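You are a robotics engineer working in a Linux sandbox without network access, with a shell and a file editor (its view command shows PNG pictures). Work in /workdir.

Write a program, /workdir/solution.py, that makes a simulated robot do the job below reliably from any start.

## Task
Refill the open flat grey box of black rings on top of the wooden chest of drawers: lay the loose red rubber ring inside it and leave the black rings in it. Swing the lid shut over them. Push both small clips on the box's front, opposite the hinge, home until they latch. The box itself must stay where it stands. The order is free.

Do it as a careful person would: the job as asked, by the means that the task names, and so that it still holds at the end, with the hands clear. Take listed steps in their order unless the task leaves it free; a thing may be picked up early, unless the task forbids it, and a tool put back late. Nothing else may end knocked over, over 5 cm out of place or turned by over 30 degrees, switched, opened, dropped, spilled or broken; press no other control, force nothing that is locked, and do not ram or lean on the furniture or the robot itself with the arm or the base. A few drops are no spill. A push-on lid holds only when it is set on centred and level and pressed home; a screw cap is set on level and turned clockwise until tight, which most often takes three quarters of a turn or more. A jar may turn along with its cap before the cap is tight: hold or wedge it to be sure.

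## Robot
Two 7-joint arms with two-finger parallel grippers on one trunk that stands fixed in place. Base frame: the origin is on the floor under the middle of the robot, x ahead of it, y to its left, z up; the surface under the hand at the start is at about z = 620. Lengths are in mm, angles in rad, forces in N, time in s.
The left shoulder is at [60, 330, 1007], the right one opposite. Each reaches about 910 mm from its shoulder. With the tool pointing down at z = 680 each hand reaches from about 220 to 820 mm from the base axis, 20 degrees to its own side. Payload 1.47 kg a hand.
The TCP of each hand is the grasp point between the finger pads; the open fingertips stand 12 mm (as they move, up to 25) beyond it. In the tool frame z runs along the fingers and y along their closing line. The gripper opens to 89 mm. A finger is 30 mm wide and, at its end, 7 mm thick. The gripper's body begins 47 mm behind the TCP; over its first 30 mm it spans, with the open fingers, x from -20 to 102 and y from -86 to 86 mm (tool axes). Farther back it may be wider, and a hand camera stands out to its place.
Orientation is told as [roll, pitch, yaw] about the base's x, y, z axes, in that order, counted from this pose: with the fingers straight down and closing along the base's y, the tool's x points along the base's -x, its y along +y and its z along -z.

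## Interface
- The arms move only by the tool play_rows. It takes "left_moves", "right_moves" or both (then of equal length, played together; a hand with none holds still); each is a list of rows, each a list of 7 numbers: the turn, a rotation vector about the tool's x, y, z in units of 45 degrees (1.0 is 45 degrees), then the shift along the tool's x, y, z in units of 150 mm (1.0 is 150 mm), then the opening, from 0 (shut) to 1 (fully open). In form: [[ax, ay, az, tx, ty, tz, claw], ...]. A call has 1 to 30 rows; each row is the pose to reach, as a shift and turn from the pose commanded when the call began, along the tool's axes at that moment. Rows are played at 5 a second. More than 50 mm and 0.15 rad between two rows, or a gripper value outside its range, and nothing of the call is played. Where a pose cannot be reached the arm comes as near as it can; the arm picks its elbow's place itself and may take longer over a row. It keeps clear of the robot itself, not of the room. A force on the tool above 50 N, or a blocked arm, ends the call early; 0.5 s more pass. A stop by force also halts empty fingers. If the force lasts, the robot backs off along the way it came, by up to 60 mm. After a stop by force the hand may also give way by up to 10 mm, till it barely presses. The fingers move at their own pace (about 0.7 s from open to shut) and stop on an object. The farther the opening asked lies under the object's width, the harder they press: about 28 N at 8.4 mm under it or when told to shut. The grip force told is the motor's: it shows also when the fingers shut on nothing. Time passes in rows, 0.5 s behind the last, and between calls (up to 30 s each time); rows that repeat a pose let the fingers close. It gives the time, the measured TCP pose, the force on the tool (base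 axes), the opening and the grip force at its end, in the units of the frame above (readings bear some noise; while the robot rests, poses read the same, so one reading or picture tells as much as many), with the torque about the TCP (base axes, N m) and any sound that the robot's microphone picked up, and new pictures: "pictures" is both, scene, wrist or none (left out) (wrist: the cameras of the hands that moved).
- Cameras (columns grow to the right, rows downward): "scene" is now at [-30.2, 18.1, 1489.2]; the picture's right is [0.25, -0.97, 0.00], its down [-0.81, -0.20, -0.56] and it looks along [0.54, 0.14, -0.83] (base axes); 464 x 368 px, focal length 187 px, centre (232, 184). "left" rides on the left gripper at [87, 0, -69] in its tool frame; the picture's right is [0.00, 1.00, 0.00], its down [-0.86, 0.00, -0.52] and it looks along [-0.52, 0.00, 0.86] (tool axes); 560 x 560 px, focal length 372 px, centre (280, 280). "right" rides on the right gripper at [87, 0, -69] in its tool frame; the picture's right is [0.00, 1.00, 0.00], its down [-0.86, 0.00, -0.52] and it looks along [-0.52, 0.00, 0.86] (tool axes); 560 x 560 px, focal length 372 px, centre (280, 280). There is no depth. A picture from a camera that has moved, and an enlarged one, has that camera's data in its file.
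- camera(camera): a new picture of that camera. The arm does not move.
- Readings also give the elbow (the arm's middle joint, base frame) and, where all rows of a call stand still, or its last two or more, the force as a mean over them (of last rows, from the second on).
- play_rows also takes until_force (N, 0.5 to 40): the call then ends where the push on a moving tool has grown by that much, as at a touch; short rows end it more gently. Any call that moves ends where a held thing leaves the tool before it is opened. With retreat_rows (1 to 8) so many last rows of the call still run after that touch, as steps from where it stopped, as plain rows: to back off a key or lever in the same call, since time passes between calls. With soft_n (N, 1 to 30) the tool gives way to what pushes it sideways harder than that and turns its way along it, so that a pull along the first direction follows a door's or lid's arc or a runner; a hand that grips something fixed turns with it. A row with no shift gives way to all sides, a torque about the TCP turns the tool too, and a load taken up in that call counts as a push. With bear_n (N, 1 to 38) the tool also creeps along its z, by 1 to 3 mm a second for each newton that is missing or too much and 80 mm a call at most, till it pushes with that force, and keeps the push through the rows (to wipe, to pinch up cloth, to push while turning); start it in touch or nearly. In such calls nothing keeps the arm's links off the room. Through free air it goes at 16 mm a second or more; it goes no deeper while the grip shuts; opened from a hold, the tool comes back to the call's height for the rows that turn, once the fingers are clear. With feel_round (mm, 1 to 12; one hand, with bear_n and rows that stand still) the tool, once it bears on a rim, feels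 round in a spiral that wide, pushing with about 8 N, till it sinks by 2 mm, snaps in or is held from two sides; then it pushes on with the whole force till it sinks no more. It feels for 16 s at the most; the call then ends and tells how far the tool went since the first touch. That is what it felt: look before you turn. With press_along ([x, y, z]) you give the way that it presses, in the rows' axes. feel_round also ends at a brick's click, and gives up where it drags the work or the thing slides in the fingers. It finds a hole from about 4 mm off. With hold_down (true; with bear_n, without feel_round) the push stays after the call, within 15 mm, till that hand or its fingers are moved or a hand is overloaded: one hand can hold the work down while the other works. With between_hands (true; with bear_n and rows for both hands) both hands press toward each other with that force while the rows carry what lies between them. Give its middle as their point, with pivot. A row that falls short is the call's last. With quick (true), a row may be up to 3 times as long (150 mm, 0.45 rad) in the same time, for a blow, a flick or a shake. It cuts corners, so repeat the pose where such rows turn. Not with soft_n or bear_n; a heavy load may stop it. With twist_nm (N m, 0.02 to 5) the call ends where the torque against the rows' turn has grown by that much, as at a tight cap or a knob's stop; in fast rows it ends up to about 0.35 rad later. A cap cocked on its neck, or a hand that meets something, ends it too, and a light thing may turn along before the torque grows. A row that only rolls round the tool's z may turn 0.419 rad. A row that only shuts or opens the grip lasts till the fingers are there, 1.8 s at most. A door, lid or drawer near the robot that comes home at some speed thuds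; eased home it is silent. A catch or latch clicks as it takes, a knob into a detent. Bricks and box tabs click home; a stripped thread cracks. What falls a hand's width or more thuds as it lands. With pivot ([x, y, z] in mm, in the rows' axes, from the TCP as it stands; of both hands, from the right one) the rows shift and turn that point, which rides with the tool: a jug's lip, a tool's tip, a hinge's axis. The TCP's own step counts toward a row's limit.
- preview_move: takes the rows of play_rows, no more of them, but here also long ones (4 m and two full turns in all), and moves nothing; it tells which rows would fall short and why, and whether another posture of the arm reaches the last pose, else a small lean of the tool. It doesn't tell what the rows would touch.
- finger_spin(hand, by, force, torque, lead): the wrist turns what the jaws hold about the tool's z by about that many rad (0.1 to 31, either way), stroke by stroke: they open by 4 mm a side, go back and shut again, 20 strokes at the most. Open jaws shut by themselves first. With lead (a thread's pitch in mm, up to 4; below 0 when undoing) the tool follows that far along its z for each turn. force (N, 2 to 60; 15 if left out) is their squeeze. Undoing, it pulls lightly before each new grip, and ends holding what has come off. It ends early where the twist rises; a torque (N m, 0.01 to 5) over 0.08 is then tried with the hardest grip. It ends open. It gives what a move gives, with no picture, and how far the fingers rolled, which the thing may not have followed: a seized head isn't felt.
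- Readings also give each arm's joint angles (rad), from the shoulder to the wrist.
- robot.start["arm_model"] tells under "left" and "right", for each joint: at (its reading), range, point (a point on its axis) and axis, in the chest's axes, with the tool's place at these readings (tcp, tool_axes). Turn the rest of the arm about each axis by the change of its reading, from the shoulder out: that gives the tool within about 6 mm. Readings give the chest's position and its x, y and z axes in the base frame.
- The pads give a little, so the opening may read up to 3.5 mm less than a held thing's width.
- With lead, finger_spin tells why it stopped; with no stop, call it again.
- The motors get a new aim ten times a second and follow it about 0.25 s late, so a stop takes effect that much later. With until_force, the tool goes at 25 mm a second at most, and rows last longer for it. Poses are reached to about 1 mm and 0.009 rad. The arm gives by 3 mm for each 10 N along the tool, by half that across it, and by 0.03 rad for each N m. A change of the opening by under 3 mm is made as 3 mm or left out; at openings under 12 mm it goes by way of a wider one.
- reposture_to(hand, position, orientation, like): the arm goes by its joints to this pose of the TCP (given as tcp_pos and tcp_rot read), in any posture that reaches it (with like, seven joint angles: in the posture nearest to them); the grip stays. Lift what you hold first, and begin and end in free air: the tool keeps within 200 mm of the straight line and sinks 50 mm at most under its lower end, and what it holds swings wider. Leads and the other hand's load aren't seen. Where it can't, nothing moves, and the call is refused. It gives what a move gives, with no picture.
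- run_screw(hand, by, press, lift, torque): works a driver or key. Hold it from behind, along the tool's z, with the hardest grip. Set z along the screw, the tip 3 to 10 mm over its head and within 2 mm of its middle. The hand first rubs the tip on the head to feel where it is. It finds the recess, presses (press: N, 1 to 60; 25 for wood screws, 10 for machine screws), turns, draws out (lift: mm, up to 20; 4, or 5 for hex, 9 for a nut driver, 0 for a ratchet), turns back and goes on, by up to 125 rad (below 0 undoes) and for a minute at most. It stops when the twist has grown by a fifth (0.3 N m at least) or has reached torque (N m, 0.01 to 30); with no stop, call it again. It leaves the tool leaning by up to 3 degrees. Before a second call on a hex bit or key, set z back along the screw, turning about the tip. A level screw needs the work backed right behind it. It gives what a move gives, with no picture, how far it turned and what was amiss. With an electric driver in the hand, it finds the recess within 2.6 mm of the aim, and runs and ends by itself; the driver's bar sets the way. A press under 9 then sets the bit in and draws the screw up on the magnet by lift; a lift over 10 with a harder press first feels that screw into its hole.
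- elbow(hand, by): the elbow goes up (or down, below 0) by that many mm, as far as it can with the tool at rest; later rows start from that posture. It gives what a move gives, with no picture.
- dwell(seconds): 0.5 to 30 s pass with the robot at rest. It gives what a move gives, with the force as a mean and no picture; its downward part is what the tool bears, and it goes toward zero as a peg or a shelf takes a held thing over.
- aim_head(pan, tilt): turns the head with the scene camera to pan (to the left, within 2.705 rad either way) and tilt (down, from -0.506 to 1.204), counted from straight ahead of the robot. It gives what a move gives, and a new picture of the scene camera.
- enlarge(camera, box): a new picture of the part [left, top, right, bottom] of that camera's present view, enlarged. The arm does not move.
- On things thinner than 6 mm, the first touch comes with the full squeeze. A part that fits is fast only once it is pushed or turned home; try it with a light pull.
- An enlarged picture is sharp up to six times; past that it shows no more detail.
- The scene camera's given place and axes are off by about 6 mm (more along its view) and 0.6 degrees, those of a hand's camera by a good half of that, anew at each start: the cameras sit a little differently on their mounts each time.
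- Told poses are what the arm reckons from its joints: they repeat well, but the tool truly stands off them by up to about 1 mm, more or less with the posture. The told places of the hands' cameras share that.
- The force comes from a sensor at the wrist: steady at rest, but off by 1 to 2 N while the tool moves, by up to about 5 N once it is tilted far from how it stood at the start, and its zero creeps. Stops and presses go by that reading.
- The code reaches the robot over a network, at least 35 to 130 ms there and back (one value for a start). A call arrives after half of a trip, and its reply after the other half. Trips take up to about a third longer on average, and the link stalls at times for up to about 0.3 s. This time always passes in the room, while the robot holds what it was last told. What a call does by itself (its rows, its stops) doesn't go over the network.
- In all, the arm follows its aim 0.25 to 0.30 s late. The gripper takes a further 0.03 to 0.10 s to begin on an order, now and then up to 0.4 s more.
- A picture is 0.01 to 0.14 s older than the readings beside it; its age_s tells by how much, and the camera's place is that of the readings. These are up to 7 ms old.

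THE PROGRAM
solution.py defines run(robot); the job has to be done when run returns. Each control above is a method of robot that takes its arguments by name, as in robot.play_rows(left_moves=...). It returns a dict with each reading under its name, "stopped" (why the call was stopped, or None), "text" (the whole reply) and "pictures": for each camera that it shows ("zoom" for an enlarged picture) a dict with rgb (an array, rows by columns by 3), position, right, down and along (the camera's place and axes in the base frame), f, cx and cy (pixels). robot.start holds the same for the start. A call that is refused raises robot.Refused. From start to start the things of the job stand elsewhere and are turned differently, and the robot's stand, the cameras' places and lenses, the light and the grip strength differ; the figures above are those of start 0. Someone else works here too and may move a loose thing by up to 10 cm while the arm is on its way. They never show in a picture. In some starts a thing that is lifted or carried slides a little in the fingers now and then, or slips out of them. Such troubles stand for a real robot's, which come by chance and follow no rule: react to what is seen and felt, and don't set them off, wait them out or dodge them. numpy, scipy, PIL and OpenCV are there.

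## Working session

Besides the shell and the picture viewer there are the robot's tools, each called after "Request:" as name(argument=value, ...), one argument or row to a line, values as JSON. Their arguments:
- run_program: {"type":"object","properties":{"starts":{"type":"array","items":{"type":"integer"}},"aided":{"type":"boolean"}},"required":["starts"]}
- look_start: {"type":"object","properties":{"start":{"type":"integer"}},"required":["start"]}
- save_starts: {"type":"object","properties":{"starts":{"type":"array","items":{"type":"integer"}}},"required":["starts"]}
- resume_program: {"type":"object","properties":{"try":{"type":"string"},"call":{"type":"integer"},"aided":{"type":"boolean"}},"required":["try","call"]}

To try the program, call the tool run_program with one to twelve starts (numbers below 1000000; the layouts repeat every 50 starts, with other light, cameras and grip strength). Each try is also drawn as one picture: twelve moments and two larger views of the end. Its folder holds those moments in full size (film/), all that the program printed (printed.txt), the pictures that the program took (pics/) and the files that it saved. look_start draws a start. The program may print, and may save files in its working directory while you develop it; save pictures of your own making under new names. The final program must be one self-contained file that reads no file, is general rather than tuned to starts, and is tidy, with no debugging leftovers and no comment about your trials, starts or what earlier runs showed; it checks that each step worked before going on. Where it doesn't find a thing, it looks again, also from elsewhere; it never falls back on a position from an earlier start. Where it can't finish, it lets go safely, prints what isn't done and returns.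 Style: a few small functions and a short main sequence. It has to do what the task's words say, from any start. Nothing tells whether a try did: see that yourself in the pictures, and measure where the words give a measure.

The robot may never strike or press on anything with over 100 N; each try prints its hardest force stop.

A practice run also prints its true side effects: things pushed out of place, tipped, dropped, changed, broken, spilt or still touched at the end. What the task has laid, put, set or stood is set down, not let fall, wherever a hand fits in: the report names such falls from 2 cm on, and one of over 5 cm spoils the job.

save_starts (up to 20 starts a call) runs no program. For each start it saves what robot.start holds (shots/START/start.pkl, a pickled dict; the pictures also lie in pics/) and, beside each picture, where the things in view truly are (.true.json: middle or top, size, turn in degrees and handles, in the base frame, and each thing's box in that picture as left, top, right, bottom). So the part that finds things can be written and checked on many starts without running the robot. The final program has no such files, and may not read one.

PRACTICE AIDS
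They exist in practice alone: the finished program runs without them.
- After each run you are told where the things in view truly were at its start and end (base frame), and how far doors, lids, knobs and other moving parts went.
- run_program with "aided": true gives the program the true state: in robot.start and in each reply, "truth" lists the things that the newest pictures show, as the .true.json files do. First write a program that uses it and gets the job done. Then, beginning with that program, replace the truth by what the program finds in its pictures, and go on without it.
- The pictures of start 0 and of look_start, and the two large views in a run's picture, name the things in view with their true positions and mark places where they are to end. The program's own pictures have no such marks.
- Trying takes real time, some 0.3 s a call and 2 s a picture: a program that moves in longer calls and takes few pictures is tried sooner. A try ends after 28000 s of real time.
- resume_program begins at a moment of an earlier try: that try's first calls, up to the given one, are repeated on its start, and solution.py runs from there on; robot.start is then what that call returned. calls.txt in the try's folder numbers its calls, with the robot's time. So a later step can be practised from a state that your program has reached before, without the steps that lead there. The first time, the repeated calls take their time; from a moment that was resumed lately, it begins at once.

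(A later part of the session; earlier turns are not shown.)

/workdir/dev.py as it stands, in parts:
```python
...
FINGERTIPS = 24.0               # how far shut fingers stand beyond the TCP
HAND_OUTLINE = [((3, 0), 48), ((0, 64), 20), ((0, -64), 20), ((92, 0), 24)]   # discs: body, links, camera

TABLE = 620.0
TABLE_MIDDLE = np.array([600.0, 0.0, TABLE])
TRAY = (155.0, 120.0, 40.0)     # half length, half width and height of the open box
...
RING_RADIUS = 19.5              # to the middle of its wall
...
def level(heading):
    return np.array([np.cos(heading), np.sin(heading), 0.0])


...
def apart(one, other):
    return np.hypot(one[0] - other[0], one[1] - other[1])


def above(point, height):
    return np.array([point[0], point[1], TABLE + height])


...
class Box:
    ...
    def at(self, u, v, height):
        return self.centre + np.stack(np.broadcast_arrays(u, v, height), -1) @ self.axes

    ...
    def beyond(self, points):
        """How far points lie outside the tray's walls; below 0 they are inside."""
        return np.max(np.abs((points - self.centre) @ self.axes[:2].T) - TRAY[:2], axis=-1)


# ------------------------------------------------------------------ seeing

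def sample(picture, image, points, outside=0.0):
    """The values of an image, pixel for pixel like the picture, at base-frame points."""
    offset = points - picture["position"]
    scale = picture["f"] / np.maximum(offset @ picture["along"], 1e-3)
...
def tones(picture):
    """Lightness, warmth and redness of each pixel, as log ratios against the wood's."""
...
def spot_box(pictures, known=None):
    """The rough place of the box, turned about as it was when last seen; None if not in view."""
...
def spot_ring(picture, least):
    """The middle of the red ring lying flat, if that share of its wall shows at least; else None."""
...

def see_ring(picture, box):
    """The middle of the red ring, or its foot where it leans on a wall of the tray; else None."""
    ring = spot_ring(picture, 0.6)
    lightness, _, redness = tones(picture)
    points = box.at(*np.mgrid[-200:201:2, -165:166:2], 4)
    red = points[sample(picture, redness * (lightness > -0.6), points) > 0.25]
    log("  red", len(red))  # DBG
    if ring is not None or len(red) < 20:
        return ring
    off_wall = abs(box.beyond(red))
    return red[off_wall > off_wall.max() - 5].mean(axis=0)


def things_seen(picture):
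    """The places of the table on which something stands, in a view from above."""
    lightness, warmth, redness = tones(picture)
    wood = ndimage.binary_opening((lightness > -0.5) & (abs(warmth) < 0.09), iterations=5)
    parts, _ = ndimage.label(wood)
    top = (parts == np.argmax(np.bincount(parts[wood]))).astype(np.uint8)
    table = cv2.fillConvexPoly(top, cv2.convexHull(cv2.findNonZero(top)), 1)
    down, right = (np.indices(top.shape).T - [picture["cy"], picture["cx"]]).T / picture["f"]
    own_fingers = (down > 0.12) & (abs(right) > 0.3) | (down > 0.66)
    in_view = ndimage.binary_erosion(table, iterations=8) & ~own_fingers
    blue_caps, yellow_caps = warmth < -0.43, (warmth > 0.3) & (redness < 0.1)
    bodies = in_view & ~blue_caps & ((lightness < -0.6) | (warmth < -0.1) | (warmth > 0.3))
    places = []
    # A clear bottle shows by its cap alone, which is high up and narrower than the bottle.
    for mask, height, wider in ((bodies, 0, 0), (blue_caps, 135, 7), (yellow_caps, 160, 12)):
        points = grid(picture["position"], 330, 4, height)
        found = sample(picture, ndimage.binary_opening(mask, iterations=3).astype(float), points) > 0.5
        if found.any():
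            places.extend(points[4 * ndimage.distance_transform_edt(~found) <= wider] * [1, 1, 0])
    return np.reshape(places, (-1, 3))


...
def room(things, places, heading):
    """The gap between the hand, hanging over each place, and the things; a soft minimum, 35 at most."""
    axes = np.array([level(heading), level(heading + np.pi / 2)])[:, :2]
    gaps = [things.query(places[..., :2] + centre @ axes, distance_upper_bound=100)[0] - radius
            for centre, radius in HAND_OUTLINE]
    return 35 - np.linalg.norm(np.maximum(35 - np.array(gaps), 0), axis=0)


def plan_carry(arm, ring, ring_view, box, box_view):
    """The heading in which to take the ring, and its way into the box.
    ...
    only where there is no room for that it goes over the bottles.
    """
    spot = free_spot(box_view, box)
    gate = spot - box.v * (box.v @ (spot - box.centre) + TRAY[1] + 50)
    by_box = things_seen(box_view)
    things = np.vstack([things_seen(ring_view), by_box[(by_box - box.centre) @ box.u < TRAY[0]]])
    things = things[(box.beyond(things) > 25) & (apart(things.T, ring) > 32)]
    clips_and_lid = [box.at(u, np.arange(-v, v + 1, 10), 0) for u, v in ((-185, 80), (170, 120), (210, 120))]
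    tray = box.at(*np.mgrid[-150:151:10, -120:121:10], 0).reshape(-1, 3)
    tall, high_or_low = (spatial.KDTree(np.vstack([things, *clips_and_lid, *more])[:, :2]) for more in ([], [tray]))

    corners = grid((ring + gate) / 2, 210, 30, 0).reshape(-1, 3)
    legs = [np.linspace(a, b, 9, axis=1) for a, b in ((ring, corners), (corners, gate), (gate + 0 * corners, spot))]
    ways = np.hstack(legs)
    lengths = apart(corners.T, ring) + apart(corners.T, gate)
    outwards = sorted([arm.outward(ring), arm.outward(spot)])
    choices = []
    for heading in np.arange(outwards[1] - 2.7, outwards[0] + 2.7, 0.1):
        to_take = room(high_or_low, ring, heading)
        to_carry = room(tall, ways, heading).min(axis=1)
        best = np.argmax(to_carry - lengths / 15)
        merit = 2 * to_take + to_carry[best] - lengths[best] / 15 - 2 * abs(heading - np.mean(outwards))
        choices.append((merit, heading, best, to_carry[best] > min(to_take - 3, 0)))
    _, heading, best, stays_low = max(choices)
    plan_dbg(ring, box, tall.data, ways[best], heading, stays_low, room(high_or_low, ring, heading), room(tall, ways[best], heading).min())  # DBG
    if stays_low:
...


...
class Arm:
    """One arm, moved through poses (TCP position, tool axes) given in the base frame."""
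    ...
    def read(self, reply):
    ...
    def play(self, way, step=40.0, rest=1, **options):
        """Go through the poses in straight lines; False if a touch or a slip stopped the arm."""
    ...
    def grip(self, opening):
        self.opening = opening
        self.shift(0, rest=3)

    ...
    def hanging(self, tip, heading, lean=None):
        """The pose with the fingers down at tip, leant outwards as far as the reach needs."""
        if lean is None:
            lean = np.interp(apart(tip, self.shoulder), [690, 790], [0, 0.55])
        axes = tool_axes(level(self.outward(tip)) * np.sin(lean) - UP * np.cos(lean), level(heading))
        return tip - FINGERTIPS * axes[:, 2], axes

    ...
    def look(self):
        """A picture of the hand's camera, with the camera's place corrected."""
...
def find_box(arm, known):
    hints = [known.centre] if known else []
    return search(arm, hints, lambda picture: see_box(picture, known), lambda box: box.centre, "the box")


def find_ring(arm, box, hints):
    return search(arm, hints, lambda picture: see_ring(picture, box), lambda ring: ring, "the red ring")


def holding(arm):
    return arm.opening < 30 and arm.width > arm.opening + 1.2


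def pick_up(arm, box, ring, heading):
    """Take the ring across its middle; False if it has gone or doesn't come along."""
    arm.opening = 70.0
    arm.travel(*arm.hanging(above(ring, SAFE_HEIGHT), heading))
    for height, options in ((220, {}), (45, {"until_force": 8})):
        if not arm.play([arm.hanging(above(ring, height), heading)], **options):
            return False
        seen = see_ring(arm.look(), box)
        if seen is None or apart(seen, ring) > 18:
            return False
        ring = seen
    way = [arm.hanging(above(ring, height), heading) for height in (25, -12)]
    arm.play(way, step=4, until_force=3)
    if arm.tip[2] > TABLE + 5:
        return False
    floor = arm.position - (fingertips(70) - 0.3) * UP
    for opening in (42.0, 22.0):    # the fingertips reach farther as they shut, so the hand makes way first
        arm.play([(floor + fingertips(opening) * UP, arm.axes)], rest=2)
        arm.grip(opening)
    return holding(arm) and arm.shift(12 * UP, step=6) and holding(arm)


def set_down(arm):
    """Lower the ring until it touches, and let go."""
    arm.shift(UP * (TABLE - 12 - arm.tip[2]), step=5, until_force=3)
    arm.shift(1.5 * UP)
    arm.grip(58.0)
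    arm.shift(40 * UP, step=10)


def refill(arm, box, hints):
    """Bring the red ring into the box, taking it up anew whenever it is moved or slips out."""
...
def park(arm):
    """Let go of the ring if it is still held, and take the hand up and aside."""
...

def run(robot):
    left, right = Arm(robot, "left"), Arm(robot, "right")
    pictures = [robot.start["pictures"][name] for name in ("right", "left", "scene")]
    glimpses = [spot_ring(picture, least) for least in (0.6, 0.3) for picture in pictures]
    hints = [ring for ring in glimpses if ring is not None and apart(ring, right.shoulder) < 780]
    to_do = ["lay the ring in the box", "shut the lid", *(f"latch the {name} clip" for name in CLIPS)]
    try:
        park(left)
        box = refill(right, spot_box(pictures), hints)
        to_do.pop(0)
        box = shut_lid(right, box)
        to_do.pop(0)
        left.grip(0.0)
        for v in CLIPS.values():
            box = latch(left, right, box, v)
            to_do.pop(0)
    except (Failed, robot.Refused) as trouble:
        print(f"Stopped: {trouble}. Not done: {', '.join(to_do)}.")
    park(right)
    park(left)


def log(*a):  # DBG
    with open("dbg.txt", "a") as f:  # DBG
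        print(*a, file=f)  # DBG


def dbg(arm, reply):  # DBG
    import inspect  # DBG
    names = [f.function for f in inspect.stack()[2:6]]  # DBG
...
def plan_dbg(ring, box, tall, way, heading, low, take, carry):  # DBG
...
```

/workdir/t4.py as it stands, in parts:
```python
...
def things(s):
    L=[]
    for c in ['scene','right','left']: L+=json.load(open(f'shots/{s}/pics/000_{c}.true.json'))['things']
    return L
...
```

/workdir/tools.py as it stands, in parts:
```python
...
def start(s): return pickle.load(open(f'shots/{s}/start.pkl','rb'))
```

View /workdir/o.png

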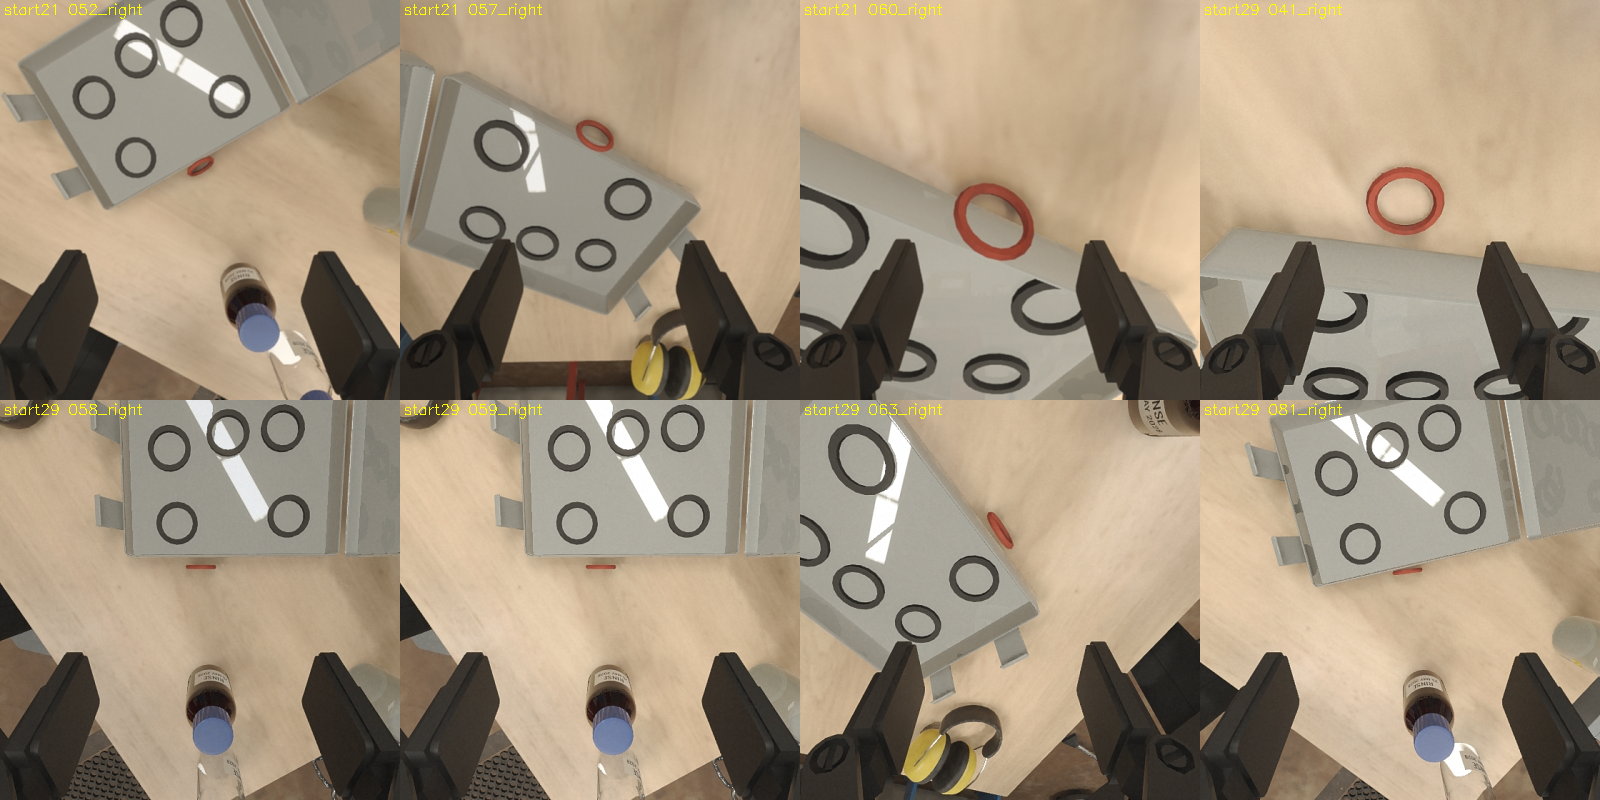

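```bash
cd /workdir && python3 - <<'EOF'
s=open('dev.py').read()
def rep(a,b):
    global s
    assert s.count(a)==1,a
    s=s.replace(a,b)
a=s.index('def see_ring'); b=s.index('def things_seen')
s=s[:a]+'''def see_ring(picture, box):
    """The middle of the red ring, also where it stands on its edge in or by the tray; else None."""
    ring = spot_ring(picture, 0.6)
    lightness, _, redness = tones(picture)
    points = box.at(*np.mgrid[-240:241:2, -204:205:2], RING_RADIUS + 3)
    red = points[sample(picture, redness * (lightness > -0.6), points) > 0.25]
    log("  red", len(red))  # DBG
    return red.mean(axis=0) if ring is None and len(red) > 30 else ring


'''+s[b:]
rep('''        return np.max(np.abs((points - self.centre) @ self.axes[:2].T) - TRAY[:2], axis=-1)
''','''        return np.max(np.abs((points - self.centre) @ self.axes[:2].T) - TRAY[:2], axis=-1)

    def off_wall(self, point):
        """The nearest place to a point outside the tray at which the fingers fit beside its wall."""
        u_v = self.axes[:2] @ (point - self.centre)
        wall = np.argmax(abs(u_v) - TRAY[:2])
        return point + np.sign(u_v[wall]) * self.axes[wall] * max(0, 21 - self.beyond(point))
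''')
rep('''    tray = box.at(*np.mgrid[-150:151:10, -120:121:10], 0).reshape(-1, 3)
    tall, high_or_low = (spatial.KDTree(np.vstack([things, *clips_and_lid, *more])[:, :2]) for more in ([], [tray]))
''','''    things = spatial.KDTree(np.vstack([things, *clips_and_lid])[:, :2])
''')
rep('''        to_take = room(high_or_low, ring, heading)
        to_carry = room(tall, ways, heading).min(axis=1)
''','''        fingers = box.off_wall(ring) + FINGER_CORNERS @ [level(heading), level(heading + np.pi / 2)]
        to_take = min(room(things, ring, heading), 2 * box.beyond(fingers).min())
        to_carry = room(things, ways, heading).min(axis=1)
''')
rep('''plan_dbg(ring, box, tall.data, ways[best], heading, stays_low, room(high_or_low, ring, heading), room(tall, ways[best], heading).min())''','''plan_dbg(ring, box, things.data, ways[best], heading, stays_low, room(things, ring, heading), room(things, ways[best], heading).min())''')
rep('''# discs: body, links, camera
''','''# discs: body, links, camera
FINGER_CORNERS = np.array([(15, 52), (15, -52), (-15, 52), (-15, -52)])
''')
rep('''        seen = see_ring(arm.look(), box)
''','''        seen = spot_ring(arm.look(), 0.3) if lies_flat else ring
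''')
rep('''        ring = seen
    way = [arm.hanging(above(ring, height), heading) for height in (25, -12)]
''','''        ring = box.off_wall(seen)
    way = [arm.hanging(above(ring, height), heading) for height in (44, -12)]
''')
rep('''    arm.opening = 70.0
''','''    lies_flat = ring[2] < TABLE + 10
    arm.opening = 70.0
''')
rep('''(45, {"until_force": 8})''','''(50, {"until_force": 8})''')
open('dev.py','w').write(s)
s+='''

def run(robot):
    left, right = Arm(robot, "left"), Arm(robot, "right")
    pictures = [robot.start["pictures"][name] for name in ("right", "left", "scene")]
    hints = [r for r in (spot_ring(p, 0.5) for p in pictures) if r is not None and apart(r, right.shoulder) < 780]
    park(left)
    box = spot_box(pictures)
    for off in (12, 9, 14, 7, 11, 8, 10, 13):
        box, bv = find_box(right, box)
        ring, rv = find_ring(right, box, hints)
        truth = [t for t in robot.camera(camera="right")["truth"] if "sili" in t["name"]]
        print((box.axes @ (ring - box.centre)).round(), *[(box.axes @ (np.array(t["centre"]) - box.centre)).round() for t in truth], end=" ")
        if box.beyond(ring) < 0:
            break
        heading, way = plan_carry(right, ring, rv, box, bv)
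        ok = pick_up(right, box, ring, heading)
        print(round(np.degrees(heading - box.yaw)), ok)
        if ok and ring[2] < TABLE + 10:
            right.play([right.hanging(above(right.tip, 50), heading), right.hanging(box.at(0, -120 - off, 50), heading)], step=25)
            right.grip(50.0)
        elif ok:
            right.play([right.hanging(place, heading) for place in way], step=25)
            if holding(right):
                set_down(right)
        hints = [right.tip, ring]
    refill(right, box, hints)
    park(right)
'''
open('solution.py','w').write(s)
EOF
```

```text
(no output)
```

Request:
run_program(
  starts=[21,29,6,19],
  aided=true,
)

```text
start 21: the program crashed; ended at 604 s after 286 calls; force stops 0; side effects: none; picture: runs/030_start21/film.png
truly, at the start (base frame, mm): silicone seal middle [593.0, -198.0, 623.0], turned -57.0 degrees; seal box middle [647.0, 79.0, 640.0], turned -121.0 degrees; seal box lid middle [847.0, -40.0, 803.0], turned to 110.0 degrees (shut 0.0, open 110.0); seal box left clip middle [528.0, 219.0, 664.0], turned to 30.0 degrees (shut 0.0, open 80.0); seal box right clip middle [467.0, 116.0, 664.0], turned to 30.0 degrees (shut 0.0, open 80.0); cap middle [450.0, -188.0, 749.0], turned 140.0 degrees
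truly, at the end (base frame, mm): silicone seal middle [584.0, -50.0, 642.0], turned -108.0 degrees; seal box middle [647.0, 79.0, 640.0], turned -121.0 degrees; seal box lid middle [847.0, -39.0, 803.0], turned to 110.0 degrees (shut 0.0, open 110.0); seal box left clip middle [528.0, 220.0, 664.0], turned to 30.0 degrees (shut 0.0, open 80.0); seal box right clip middle [467.0, 116.0, 664.0], turned to 30.0 degrees (shut 0.0, open 80.0); shaft seal middle [694.0, -17.0, 626.0], turned -128.0 degrees; shaft seal middle [542.0, 62.0, 626.0], turned -124.0 degrees; top sheet stock chest drawer middle [541.0, -30.0, 532.0], slid to 0.0 (shut 0.0, open 613.0); shaft seal middle [675.0, 134.0, 626.0], turned -118.0 degrees; shaft seal middle [589.0, 161.0, 626.0], turned -117.0 degrees; second sheet stock chest drawer middle [541.0, -30.0, 431.0], slid to 0.0 (shut 0.0, open 613.0); shaft seal middle [748.0, 98.0, 626.0], turned -125.0 degrees; third sheet stock chest drawer middle [541.0, -30.0, 330.0], slid to 0.0 (shut 0.0, open 613.0); fourth sheet stock chest drawer middle [541.0, -30.0, 229.0], slid to 0.0 (shut 0.0, open 613.0); ear defenders middle [450.0, 382.0, 661.0], turned 160.0 degrees
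truly, parts that move: seal box lid turns from 0 (shut) to 110 (open) degrees: 110 at the start, 110 to 110 on the way, 110 at the end; seal box left clip turns from 0 (shut) to 80 (open) degrees: 30 at the start, 30 to 30 on the way, 30 at the end; seal box right clip turns from 0 (shut) to 80 (open) degrees: 30 at the start, 30 to 30 on the way, 30 at the end; top sheet stock chest drawer slides from 0 (shut) to 613 (open) mm: 0 at the start, 0 to 0 on the way, 0 at the end; second sheet stock chest drawer slides from 0 (shut) to 613 (open) mm: 0 at the start, 0 to 0 on the way, 0 at the end; third sheet stock chest drawer slides from 0 (shut) to 613 (open) mm: 0 at the start, 0 to 0 on the way, 0 at the end; fourth sheet stock chest drawer slides from 0 (shut) to 613 (open) mm: 0 at the start, 0 to 0 on the way, 0 at the end
[  95. -265.    4.] [  96. -264.    3.] 30 True
[  45. -170.    4.] [  45. -169.    3.] 71 True
[  -4. -162.    4.] [  -3. -161.    3.] 82 True
[  14. -132.   22.] [  15. -132.   22.] 88 False
[  12. -143.   22.] [  12. -142.   22.] 88 False
[  12. -144.   22.] [  12. -142.   22.] 88 False
[  12. -143.   22.] [  12. -142.   22.] 88 False
[  12. -143.   22.] [  12. -142.   22.] 88 False
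Traceback (most recent call last):
  File "solution.py", line 704, in run
    refill(right, box, hints)
    ~~~~~~^^^^^^^^^^^^^^^^^^^
  File "solution.py", line 518, in refill
    raise Failed("the ring can't be taken or doesn't stay in the fingers")
<run_path>.Failed: the ring can't be taken or doesn't stay in the fingers

start 29: the program ran to its end; ended at 170 s after 87 calls; force stops 0; side effects: none; picture: runs/030_start29/film.png
truly, at the start (base frame, mm): silicone seal middle [565.0, -348.0, 623.0], turned -42.0 degrees; seal box middle [647.0, -97.0, 640.0], turned -121.0 degrees; seal box lid middle [847.0, -216.0, 803.0], turned to 110.0 degrees (shut 0.0, open 110.0); seal box left clip middle [528.0, 43.0, 664.0], turned to 30.0 degrees (shut 0.0, open 80.0); seal box right clip middle [467.0, -60.0, 664.0], turned to 30.0 degrees (shut 0.0, open 80.0); cap middle [450.0, -364.0, 749.0], turned 140.0 degrees
truly, at the end (base frame, mm): silicone seal middle [647.0, -100.0, 626.0], turned 41.0 degrees; seal box middle [648.0, -94.0, 640.0], turned -121.0 degrees; seal box lid middle [847.0, -214.0, 803.0], turned to 109.9 degrees (shut 0.0, open 110.0); seal box left clip middle [530.0, 47.0, 664.0], turned to 30.0 degrees (shut 0.0, open 80.0); seal box right clip middle [469.0, -56.0, 664.0], turned to 30.0 degrees (shut 0.0, open 80.0); cap middle [390.0, -494.0, 749.0], turned 90.0 degrees; cap middle [450.0, -364.0, 749.0], turned 140.0 degrees; sample bottle middle [390.0, -494.0, 688.0], turned 90.0 degrees; reagent bottle middle [450.0, -364.0, 688.0], turned 140.0 degrees
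truly, parts that move: seal box lid turns from 0 (shut) to 110 (open) degrees: 110 at the start, 109.9 to 110 on the way, 109.9 at the end; seal box left clip turns from 0 (shut) to 80 (open) degrees: 30 at the start, 30 to 30 on the way, 30 at the end; seal box right clip turns from 0 (shut) to 80 (open) degrees: 30 at the start, 30 to 30 on the way, 30 at the end; top sheet stock chest drawer slides from 0 (shut) to 613 (open) mm: 0 at the start, 0 to 0 on the way, 0 at the end; second sheet stock chest drawer slides from 0 (shut) to 613 (open) mm: 0 at the start, 0 to 0 on the way, 0 at the end; third sheet stock chest drawer slides from 0 (shut) to 613 (open) mm: 0 at the start, 0 to 0 on the way, 0 at the end
[  58. -258.    4.] [  59. -259.    3.] 39 True
[  -1. -162.    4.] [   0. -163.    3.] 79 True
[   7. -156.    4.] [   8. -156.    3.] 91 True
[  -5. -129.   22.] [  -4. -131.   22.] 91 True
[ 1. -4.  4.] [ 3. -8.  6.]

start 6: the program ran to its end; ended at 177 s after 89 calls; force stops 0; side effects: none; picture: runs/030_start6/film.png
truly, at the start (base frame, mm): silicone seal middle [608.0, -349.0, 623.0], turned 104.0 degrees; seal box middle [647.0, -65.0, 640.0], turned -121.0 degrees; seal box lid middle [847.0, -184.0, 803.0], turned to 110.0 degrees (shut 0.0, open 110.0); seal box left clip middle [528.0, 75.0, 664.0], turned to 30.0 degrees (shut 0.0, open 80.0); seal box right clip middle [467.0, -28.0, 664.0], turned to 30.0 degrees (shut 0.0, open 80.0)
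truly, at the end (base frame, mm): silicone seal middle [646.0, -69.0, 626.0], turned -122.0 degrees; seal box middle [648.0, -62.0, 640.0], turned -121.0 degrees; seal box lid middle [847.0, -182.0, 803.0], turned to 109.8 degrees (shut 0.0, open 110.0); seal box left clip middle [530.0, 78.0, 664.0], turned to 30.0 degrees (shut 0.0, open 80.0); seal box right clip middle [469.0, -24.0, 664.0], turned to 30.0 degrees (shut 0.0, open 80.0); cap middle [390.0, -462.0, 749.0], turned 90.0 degrees; cap middle [450.0, -332.0, 749.0], turned 140.0 degrees; sample bottle middle [390.0, -462.0, 688.0], turned 90.0 degrees; reagent bottle middle [450.0, -332.0, 688.0], turned 140.0 degrees
truly, parts that move: seal box lid turns from 0 (shut) to 110 (open) degrees: 110 at the start, 109.8 to 110 on the way, 109.8 at the end; seal box left clip turns from 0 (shut) to 80 (open) degrees: 30 at the start, 30 to 30 on the way, 30 at the end; seal box right clip turns from 0 (shut) to 80 (open) degrees: 30 at the start, 30 to 30 on the way, 30 at the end; top sheet stock chest drawer slides from 0 (shut) to 613 (open) mm: 0 at the start, 0 to 0 on the way, 0 at the end; second sheet stock chest drawer slides from 0 (shut) to 613 (open) mm: 0 at the start, 0 to 0 on the way, 0 at the end; third sheet stock chest drawer slides from 0 (shut) to 613 (open) mm: 0 at the start, 0 to 0 on the way, 0 at the end
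[ 111. -264.    4.] [ 108. -266.    3.] 139 True
[ -21. -158.    4.] [ -22. -161.    3.] 87 True
[  40. -166.    4.] [  39. -167.    3.] 76 True
[  27. -128.   22.] [  25. -131.   22.] 87 True
[ 1. -7.  4.] [-1. -7.  6.]

start 19: the program ran to its end; ended at 104 s after 49 calls; force stops 0; side effects: none; picture: runs/030_start19/film.png
truly, at the start (base frame, mm): silicone seal middle [492.0, -324.0, 623.0], turned -142.0 degrees; seal box middle [623.0, -82.0, 640.0], turned -119.0 degrees; seal box lid middle [826.0, -196.0, 803.0], turned to 110.0 degrees (shut 0.0, open 110.0); seal box left clip middle [502.0, 56.0, 664.0], turned to 30.0 degrees (shut 0.0, open 80.0); seal box right clip middle [443.0, -49.0, 664.0], turned to 30.0 degrees (shut 0.0, open 80.0); cap middle [341.0, -320.0, 749.0], turned 140.0 degrees
truly, at the end (base frame, mm): silicone seal middle [626.0, -89.0, 626.0], turned -117.0 degrees; seal box middle [624.0, -81.0, 640.0], turned -120.0 degrees; seal box lid middle [826.0, -196.0, 803.0], turned to 110.0 degrees (shut 0.0, open 110.0); seal box left clip middle [503.0, 57.0, 664.0], turned to 30.0 degrees (shut 0.0, open 80.0); seal box right clip middle [443.0, -47.0, 664.0], turned to 30.0 degrees (shut 0.0, open 80.0); cap middle [341.0, -320.0, 749.0], turned 140.0 degrees; cap middle [281.0, -450.0, 749.0], turned 90.0 degrees; reagent bottle middle [341.0, -320.0, 688.0], turned 140.0 degrees; sample bottle middle [281.0, -450.0, 688.0], turned 90.0 degrees; ear defenders middle [341.0, 250.0, 661.0], turned 160.0 degrees
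truly, parts that move: seal box lid turns from 0 (shut) to 110 (open) degrees: 110 at the start, 110 to 110 on the way, 110 at the end; seal box left clip turns from 0 (shut) to 80 (open) degrees: 30 at the start, 30 to 30 on the way, 30 at the end; seal box right clip turns from 0 (shut) to 80 (open) degrees: 30 at the start, 30 to 30 on the way, 30 at the end; top sheet stock chest drawer slides from 0 (shut) to 613 (open) mm: 0 at the start, 0 to 0 on the way, 0 at the end; second sheet stock chest drawer slides from 0 (shut) to 613 (open) mm: 0 at the start, 0 to 0 on the way, 0 at the end; third sheet stock chest drawer slides from 0 (shut) to 613 (open) mm: 0 at the start, 0 to 0 on the way, 0 at the end
[   4. -274.    4.] [   4. -274.    3.] 137 True
[ -14. -129.   22.] [ -15. -129.   22.] 91 True
[ 5. -6.  4.] [ 5. -4.  6.]
```

```bash
cd /workdir && cp dev.py solution.py && wc -l dev.py && cat dev.py | head -420
```

```text
677 dev.py
"""Lay the red ring in the grey box, swing its lid shut and latch both clips.

Lengths are in mm and angles in rad. The box's own axes are u (from the clips
to the hinge), v (to the left) and the height above the table.
"""
import cv2
import numpy as np
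from scipy import ndimage, optimize, spatial
from scipy.spatial.transform import Rotation

UP = np.array([0.0, 0.0, 1.0])
TOOL_DOWN = np.diag([-1.0, 1.0, -1.0])
CAMERA_ON_TOOL = np.array([87.0, 0.0, -69.0])
FINGERTIPS = 24.0               # how far shut fingers stand beyond the TCP
HAND_OUTLINE = [((3, 0), 48), ((0, 64), 20), ((0, -64), 20), ((92, 0), 24)]   # discs: body, links, camera
FINGER_CORNERS = np.array([(15, 52), (15, -52), (-15, 52), (-15, -52)])

TABLE = 620.0
TABLE_MIDDLE = np.array([600.0, 0.0, TABLE])
TRAY = (155.0, 120.0, 40.0)     # half length, half width and height of the open box
LID = (158.0, 123.0, 66.0)      # the same with the lid shut
HINGE = 159.0                   # u of the hinge, which is level with the tray's rim
LID_LENGTH = 317.0
CLIPS = {"right": -60.0, "left": 60.0}
RING_RADIUS = 19.5              # to the middle of its wall

VIEW_HEIGHT = 430.0             # of the camera, over the table
SAFE_HEIGHT = 310.0             # of the fingertips, to travel and to turn
LOOKOUTS = [(400, -300), (600, -300), (400, 0), (450, 250), (650, 0)]


class Failed(Exception):
    """A step did not work and trying again did not help."""


# ---------------------------------------------------------------- geometry

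def unit(vector):
    return vector / np.linalg.norm(vector)


def level(heading):
    return np.array([np.cos(heading), np.sin(heading), 0.0])


def bearing(vector):
    return np.arctan2(vector[1], vector[0])


def apart(one, other):
    return np.hypot(one[0] - other[0], one[1] - other[1])


def above(point, height):
    return np.array([point[0], point[1], TABLE + height])


def fingertips(opening):
    """How far the fingertips stand beyond the TCP; the fingers swing on 55 mm links."""
    return np.sqrt(55.0 ** 2 - (opening / 2 - 9.0) ** 2) - 30.0


def tool_axes(z, x):
    """Tool axes with the fingers along z and the camera as near to x as can be."""
    z = unit(z)
    x = unit(x - z * (x @ z))
    return np.column_stack([x, np.cross(z, x), z])


class Box:
    """Where the box stands, and whether its lid is down."""

    def __init__(self, x, y, yaw, shut=False):
        self.centre, self.yaw, self.shut = np.array([x, y, TABLE]), yaw, shut
        self.u, self.v = level(yaw), level(yaw + np.pi / 2)
        self.axes = np.array([self.u, self.v, UP])

    def at(self, u, v, height):
        return self.centre + np.stack(np.broadcast_arrays(u, v, height), -1) @ self.axes

    def on_lid(self, angle, radius, v, outward=0.0):
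        """A point of the raised lid, by its distance from the hinge and from the lid's rim."""
        return self.at(HINGE - radius * np.cos(angle) + outward * np.sin(angle), v,
                       TRAY[2] + radius * np.sin(angle) + outward * np.cos(angle))

    def beyond(self, points):
        """How far points lie outside the tray's walls; below 0 they are inside."""
        return np.max(np.abs((points - self.centre) @ self.axes[:2].T) - TRAY[:2], axis=-1)

    def off_wall(self, point):
        """The nearest place to a point outside the tray at which the fingers fit beside its wall."""
        u_v = self.axes[:2] @ (point - self.centre)
        wall = np.argmax(abs(u_v) - TRAY[:2])
        return point + np.sign(u_v[wall]) * self.axes[wall] * max(0, 21 - self.beyond(point))


# ------------------------------------------------------------------ seeing

def sample(picture, image, points, outside=0.0):
    """The values of an image, pixel for pixel like the picture, at base-frame points."""
    offset = points - picture["position"]
    scale = picture["f"] / np.maximum(offset @ picture["along"], 1e-3)
    column = picture["cx"] - 0.5 + scale * (offset @ picture["right"])
    row = picture["cy"] - 0.5 + scale * (offset @ picture["down"])
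    return ndimage.map_coordinates(image, [row, column], order=1, cval=outside)


def grid(centre, half, step, height):
    """Points on a level square, indexed by their steps in x and in y."""
    steps = np.arange(-half, half + step / 2, step)
    x, y = np.meshgrid(centre[0] + steps, centre[1] + steps, indexing="ij")
    return np.dstack([x, y, np.full_like(x, TABLE + height)])


def peak(scores):
    return np.unravel_index(np.argmax(scores), scores.shape)


def tones(picture):
    """Lightness, warmth and redness of each pixel, as log ratios against the wood's."""
    smooth = cv2.GaussianBlur(picture["rgb"].astype(np.float32), (0, 0), 0.7)
    red, green, blue = np.log(smooth + 8).transpose(2, 0, 1)
    images = [red, red - blue, red - green]
    table = grid(TABLE_MIDDLE, 400, 8, 0)
    seen = np.array([sample(picture, image, table, -9.0).ravel() for image in images])
    seen = seen[:, seen[0] > 0]
    wood = np.median(seen[:, seen[0] >= np.percentile(seen[0], 80)], axis=1)
    return [image - value for image, value in zip(images, wood)]


def greyness(picture):
    """1 on the box's grey, -1 on wood, 0 where it is too dark to tell."""
    lightness, warmth, _ = tones(picture)
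    return np.clip(-1 - warmth / 0.08, -1, 1) * (lightness > -0.8)


def contrast(picture, image, edges, band):
    """By how much an image rises across some edges; edges(out) gives their points that far outside."""
    out = np.linspace(-band, band, 10)[:, None]
    return np.mean(np.sign(out) * sample(picture, image, edges(out)))


def align(picture, image, edges, guess, scale, bands):
    """The pose near guess that lays edges(pose, out) on the image's, and the contrast there."""
    for band in bands:
        fit = optimize.minimize(lambda pose: -contrast(picture, image, lambda out: edges(pose, out), band),
                                guess, method="Nelder-Mead",
                                options={"initial_simplex": [guess, *(guess + np.diag(scale) * band / 2)]})
        guess = fit.x
    return guess, -fit.fun


def camera_offset(picture, position, axes):
    """How far the camera sits off its told place, in tool axes, from where the open fingers show."""
    finger = np.array([(x, 44.5, 10.3, 0, -1, 0) for x in range(-9, 10, 2)]
                      + [(-15, 44.6, z, 0, -1, 0) for z in range(-14, 5, 2)]
                      + [(15, 51.8, z, 0, 1, 0) for z in range(-1, 8)]
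                      + [(14.8, y, 10.3, 1, 0, 0) for y in np.linspace(48, 51, 8)])
    outline = np.vstack([finger, finger * [1, -1, 1, 1, -1, 1]])

    def edges(offset, out):
        return position + (outline[:, :3] + out[..., None] * outline[:, 3:] - offset) @ axes.T

    lightness = np.clip(tones(picture)[0], -1.2, -0.6) / 0.3
    return align(picture, lightness, edges, np.zeros(3), [1, 1, 1], (8, 3, 1))


def box_template(yaw, step):
    """Weights for a top view: grey inside the box, wood before it and beside it."""
    u, v, _ = np.moveaxis(grid((0, 0), 240, step, 0) @ Box(0, 0, yaw).axes.T, 2, 0)
    inside = (abs(u) < TRAY[0]) & (abs(v) < TRAY[1])
    around = (-TRAY[0] - 40 < u) & (u < TRAY[0]) & (abs(v) < TRAY[1] + 40) & ~inside
    return (inside / inside.sum() - around / around.sum()).astype(np.float32) / 2


def spot_box(pictures, known=None):
    """The rough place of the box, turned about as it was when last seen; None if not in view."""
    step = 5
    yaws = known.yaw + np.linspace(-0.6, 0.6, 19) if known else np.linspace(-np.pi, np.pi, 90)
    points = grid(TABLE_MIDDLE, 700, step, TRAY[2])
    view = np.mean([sample(p, greyness(p), points) for p in pictures], 0).astype(np.float32)
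    scores = np.array([cv2.filter2D(view, -1, box_template(yaw, step), borderType=cv2.BORDER_CONSTANT)
                       for yaw in yaws])
    turn, i, j = peak(scores)
    log("  spot", points[i, j, :2], round(np.degrees(yaws[turn])), round(float(scores.max()), 2))  # DBG
    return Box(*points[i, j, :2], yaws[turn]) if scores.max() > 0.4 else None


def tray_floor(picture, box):
    """Points on the tray's floor, and which of them look black."""
    points = box.at(*np.mgrid[-140:141:2, -106:107:2], 6)
    return points, sample(picture, tones(picture)[0], points) < -0.8


def see_box(picture, known):
    """The box, fitted to its front and side edges in a view from above; None if they don't show."""
    rough = spot_box([picture], known)
    if rough is None:
        return None
    shut = tray_floor(picture, rough)[1].mean() < 0.02
    length, width, height = LID if shut else TRAY
    u, v, out_u, out_v = np.transpose(
        [(u, side * width, 0, side) for u in range(-140, 130, 5) for side in (-1, 1)]
        + [(-length, v, -1, 0) for v in np.r_[-105:-85:2, -34:35:2, 86:106:2]])

    def edges(pose, out):
        return Box(*pose).at(u + out * out_u, v + out * out_v, height)

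    lightness, warmth, _ = tones(picture)
    wood = np.clip(lightness + warmth, -0.5, 0.1)
    pose, step = align(picture, wood, edges, [*rough.centre[:2], rough.yaw], [1, 1, 0.01], (32, 12, 4))
    log("  fit", np.round(pose[:2], 1), round(np.degrees(pose[2]), 2), round(step, 3), "dark", round(tray_floor(picture, rough)[1].mean(), 3))  # DBG
    return Box(*pose, shut) if step > 0.06 else None


def free_spot(picture, box):
    """The point of the tray's floor farthest from the black rings and the walls."""
    points, black = tray_floor(picture, box)
    return points[peak(ndimage.distance_transform_edt(np.pad(~black, 1))[1:-1, 1:-1])]


def lid_angle(picture, box):
    """How far the lid stands open, from its outline in a view from the right."""
    radius = np.arange(40, LID_LENGTH - 10, 4)
    wood = -greyness(picture)

    def outline(angle):
        return lambda out: np.hstack([box.on_lid(angle, radius, -LID[1], LID[2] - TRAY[2] + out),
                                      box.on_lid(angle, radius, LID[1], -out)])

    angles = np.radians(np.arange(80, 130, 0.5))
    scores = [contrast(picture, wood, outline(angle), 10) for angle in angles]
    log("  lid", np.degrees(angles[np.argmax(scores)]).round(1), round(max(scores), 2))  # DBG
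    return angles[np.argmax(scores)]


def clip_sticks_out(picture, box, v):
    """Whether a clip stands off the box's front, in a view from above."""
    points = box.at(*np.meshgrid(np.linspace(-180, -172, 5), np.linspace(v - 12, v + 12, 9)), 60)
    log("  clip", v, round(float(sample(picture, greyness(picture), points).mean()), 2))  # DBG
    return sample(picture, greyness(picture), points).mean() > -0.2


def spot_ring(picture, least):
    """The middle of the red ring lying flat, if that share of its wall shows at least; else None."""
    step = 1.5
    points = grid(TABLE_MIDDLE, 560, step, 4)
    red = sample(picture, np.clip(tones(picture)[2], -0.1, 0.5), points)
    share = 0
    for way in map(level, np.linspace(0, 2 * np.pi, 24, endpoint=False)):
        hole, wall, beside = (np.roll(red, np.rint(-way[:2] * radius / step).astype(int), (0, 1))
                              for radius in (RING_RADIUS - 10, RING_RADIUS, RING_RADIUS + 10))
        share = share + np.clip((wall - np.maximum(hole, beside)) / 0.2, -0.5, 1) / 24
    log("  ring", points[peak(ndimage.gaussian_filter(share, 1.2))][:2], round(float(share.max()), 2))  # DBG
    return points[peak(ndimage.gaussian_filter(share, 1.2))] if share.max() > least else None


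def see_ring(picture, box):
    """The middle of the red ring, also where it stands on its edge in or by the tray; else None."""
    ring = spot_ring(picture, 0.6)
    lightness, _, redness = tones(picture)
    points = box.at(*np.mgrid[-240:241:2, -204:205:2], RING_RADIUS + 3)
    red = points[sample(picture, redness * (lightness > -0.6), points) > 0.25]
    log("  red", len(red))  # DBG
    return red.mean(axis=0) if ring is None and len(red) > 30 else ring


def things_seen(picture):
    """The places of the table on which something stands, in a view from above."""
    lightness, warmth, redness = tones(picture)
    wood = ndimage.binary_opening((lightness > -0.5) & (abs(warmth) < 0.09), iterations=5)
    parts, _ = ndimage.label(wood)
    top = (parts == np.argmax(np.bincount(parts[wood]))).astype(np.uint8)
    table = cv2.fillConvexPoly(top, cv2.convexHull(cv2.findNonZero(top)), 1)
    down, right = (np.indices(top.shape).T - [picture["cy"], picture["cx"]]).T / picture["f"]
    own_fingers = (down > 0.12) & (abs(right) > 0.3) | (down > 0.66)
    in_view = ndimage.binary_erosion(table, iterations=8) & ~own_fingers
    blue_caps, yellow_caps = warmth < -0.43, (warmth > 0.3) & (redness < 0.1)
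    bodies = in_view & ~blue_caps & ((lightness < -0.6) | (warmth < -0.1) | (warmth > 0.3))
    places = []
    # A clear bottle shows by its cap alone, which is high up and narrower than the bottle.
    for mask, height, wider in ((bodies, 0, 0), (blue_caps, 135, 7), (yellow_caps, 160, 12)):
        points = grid(picture["position"], 330, 4, height)
        found = sample(picture, ndimage.binary_opening(mask, iterations=3).astype(float), points) > 0.5
        if found.any():
            places.extend(points[4 * ndimage.distance_transform_edt(~found) <= wider] * [1, 1, 0])
    return np.reshape(places, (-1, 3))


# ---------------------------------------------------------------- planning

def room(things, places, heading):
    """The gap between the hand, hanging over each place, and the things; a soft minimum, 35 at most."""
    axes = np.array([level(heading), level(heading + np.pi / 2)])[:, :2]
    gaps = [things.query(places[..., :2] + centre @ axes, distance_upper_bound=100)[0] - radius
            for centre, radius in HAND_OUTLINE]
    return 35 - np.linalg.norm(np.maximum(35 - np.array(gaps), 0), axis=0)


def plan_carry(arm, ring, ring_view, box, box_view):
    """The heading in which to take the ring, and its way into the box.

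    The way runs low, so that a ring that slips out neither falls nor rolls far;
    only where there is no room for that it goes over the bottles.
    """
    spot = free_spot(box_view, box)
    gate = spot - box.v * (box.v @ (spot - box.centre) + TRAY[1] + 50)
    by_box = things_seen(box_view)
    things = np.vstack([things_seen(ring_view), by_box[(by_box - box.centre) @ box.u < TRAY[0]]])
    things = things[(box.beyond(things) > 25) & (apart(things.T, ring) > 32)]
    clips_and_lid = [box.at(u, np.arange(-v, v + 1, 10), 0) for u, v in ((-185, 80), (170, 120), (210, 120))]
    things = spatial.KDTree(np.vstack([things, *clips_and_lid])[:, :2])

    corners = grid((ring + gate) / 2, 210, 30, 0).reshape(-1, 3)
    legs = [np.linspace(a, b, 9, axis=1) for a, b in ((ring, corners), (corners, gate), (gate + 0 * corners, spot))]
    ways = np.hstack(legs)
    lengths = apart(corners.T, ring) + apart(corners.T, gate)
    outwards = sorted([arm.outward(ring), arm.outward(spot)])
    choices = []
    for heading in np.arange(outwards[1] - 2.7, outwards[0] + 2.7, 0.1):
        fingers = box.off_wall(ring) + FINGER_CORNERS @ [level(heading), level(heading + np.pi / 2)]
        to_take = min(room(things, ring, heading), 2 * box.beyond(fingers).min())
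        to_carry = room(things, ways, heading).min(axis=1)
        best = np.argmax(to_carry - lengths / 15)
        merit = 2 * to_take + to_carry[best] - lengths[best] / 15 - 2 * abs(heading - np.mean(outwards))
        choices.append((merit, heading, best, to_carry[best] > min(to_take - 3, 0)))
    _, heading, best, stays_low = max(choices)
    plan_dbg(ring, box, things.data, ways[best], heading, stays_low, room(things, ring, heading), room(things, ways[best], heading).min())  # DBG
    if stays_low:
        return heading, [above(p, np.interp(box.beyond(p), [70, 130], [50, 14])) for p in ways[best]]
    return heading, [above(ring, 165), above(spot, 165), above(spot, 50)]


# ------------------------------------------------------------------ moving

class Arm:
    """One arm, moved through poses (TCP position, tool axes) given in the base frame."""

    def __init__(self, robot, hand):
        self.robot, self.hand = robot, hand
        self.side = 1 if hand == "left" else -1
        self.shoulder = np.add(robot.start["chest position"], [60, 330 * self.side, 0])
        self.opening = 89.0
        self.camera_offset, self.offset_contrast = np.zeros(3), 0.5
        self.read(robot.start)

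    def read(self, reply):
        self.reply = reply
        self.position = np.array(reply[self.hand + "_tcp_pos"])
        self.axes = Rotation.from_euler("xyz", reply[self.hand + "_tcp_rot"]).as_matrix() @ TOOL_DOWN
        self.force = np.array(reply[self.hand + "_contact_force"])
        self.width = reply[self.hand + "_gripper_width"]
        self.tip = self.position + FINGERTIPS * self.axes[:, 2]
        dbg(self, reply)  # DBG

    def row(self, position, axes, opening):
        turn = Rotation.from_matrix(self.axes.T @ axes).as_rotvec() / (np.pi / 4)
        shift = self.axes.T @ (position - self.position) / 150
        return np.r_[turn, shift, opening / 89].tolist()

    def play(self, way, step=40.0, rest=1, **options):
        """Go through the poses in straight lines; False if a touch or a slip stopped the arm."""
        poses, start, start_axes = [], self.position, self.axes
        for goal, axes, self.opening in ((*pose, self.opening)[:3] for pose in way):
            turn = Rotation.from_matrix(start_axes.T @ axes).as_rotvec()
            count = 1 + int(max(np.linalg.norm(goal - start) / step, np.linalg.norm(turn) / 0.12))
            for share in np.arange(1, count + 1) / count:
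                turned = start_axes @ Rotation.from_rotvec(turn * share).as_matrix()
                poses.append((start + (goal - start) * share, turned, self.opening))
            start, start_axes = goal, axes
        poses += poses[-1:] * rest
        for first in range(0, len(poses), 30):
            rows = [self.row(*pose) for pose in poses[first:first + 30]]
            self.read(self.robot.play_rows(**{self.hand + "_moves": rows}, **options))
            if self.reply["stopped"]:
                return False
        return True

    def shift(self, by, **options):
        return self.play([(self.position + by, self.axes)], **options)

    def grip(self, opening):
        self.opening = opening
        self.shift(0, rest=3)

    def rise(self, height=SAFE_HEIGHT):
        if self.tip[2] < TABLE + height - 20:
            self.shift(UP * (TABLE + height - self.tip[2]))

    def outward(self, point):
        return bearing(point - self.shoulder)

    def hanging(self, tip, heading, lean=None):
        """The pose with the fingers down at tip, leant outwards as far as the reach needs."""
        if lean is None:
            lean = np.interp(apart(tip, self.shoulder), [690, 790], [0, 0.55])
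        axes = tool_axes(level(self.outward(tip)) * np.sin(lean) - UP * np.cos(lean), level(heading))
        return tip - FINGERTIPS * axes[:, 2], axes

    def travel(self, position, axes):
        """Go to a pose with the fingers down, turning so that the camera never passes the shoulder."""
        first, last = ((bearing(a[:, 0]) - self.outward(p) + np.pi) % (2 * np.pi) - np.pi
                       for p, a in ((self.position, self.axes), (position, axes)))
        way = []
        for share in (0.25, 0.5, 0.75):
            point = self.position + share * (position - self.position)
            fingers = self.axes[:, 2] + share * (axes[:, 2] - self.axes[:, 2])
            way.append((point, tool_axes(fingers, level(self.outward(point) + first + share * (last - first)))))
        return self.play(way + [(position, axes)])

    def reposture(self, axes, like):
        """Turn the tool on the spot by way of the joints, into the posture nearest to like."""
        orientation = Rotation.from_matrix(axes @ TOOL_DOWN).as_euler("xyz")
        self.read(self.robot.reposture_to(hand=self.hand, position=self.position.tolist(),
                                          orientation=orientation.tolist(), like=like))

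    def look(self):
        """A picture of the hand's camera, with the camera's place corrected."""
        picture = self.robot.camera(camera=self.hand)["pictures"][self.hand]
        if self.width > 88:
```

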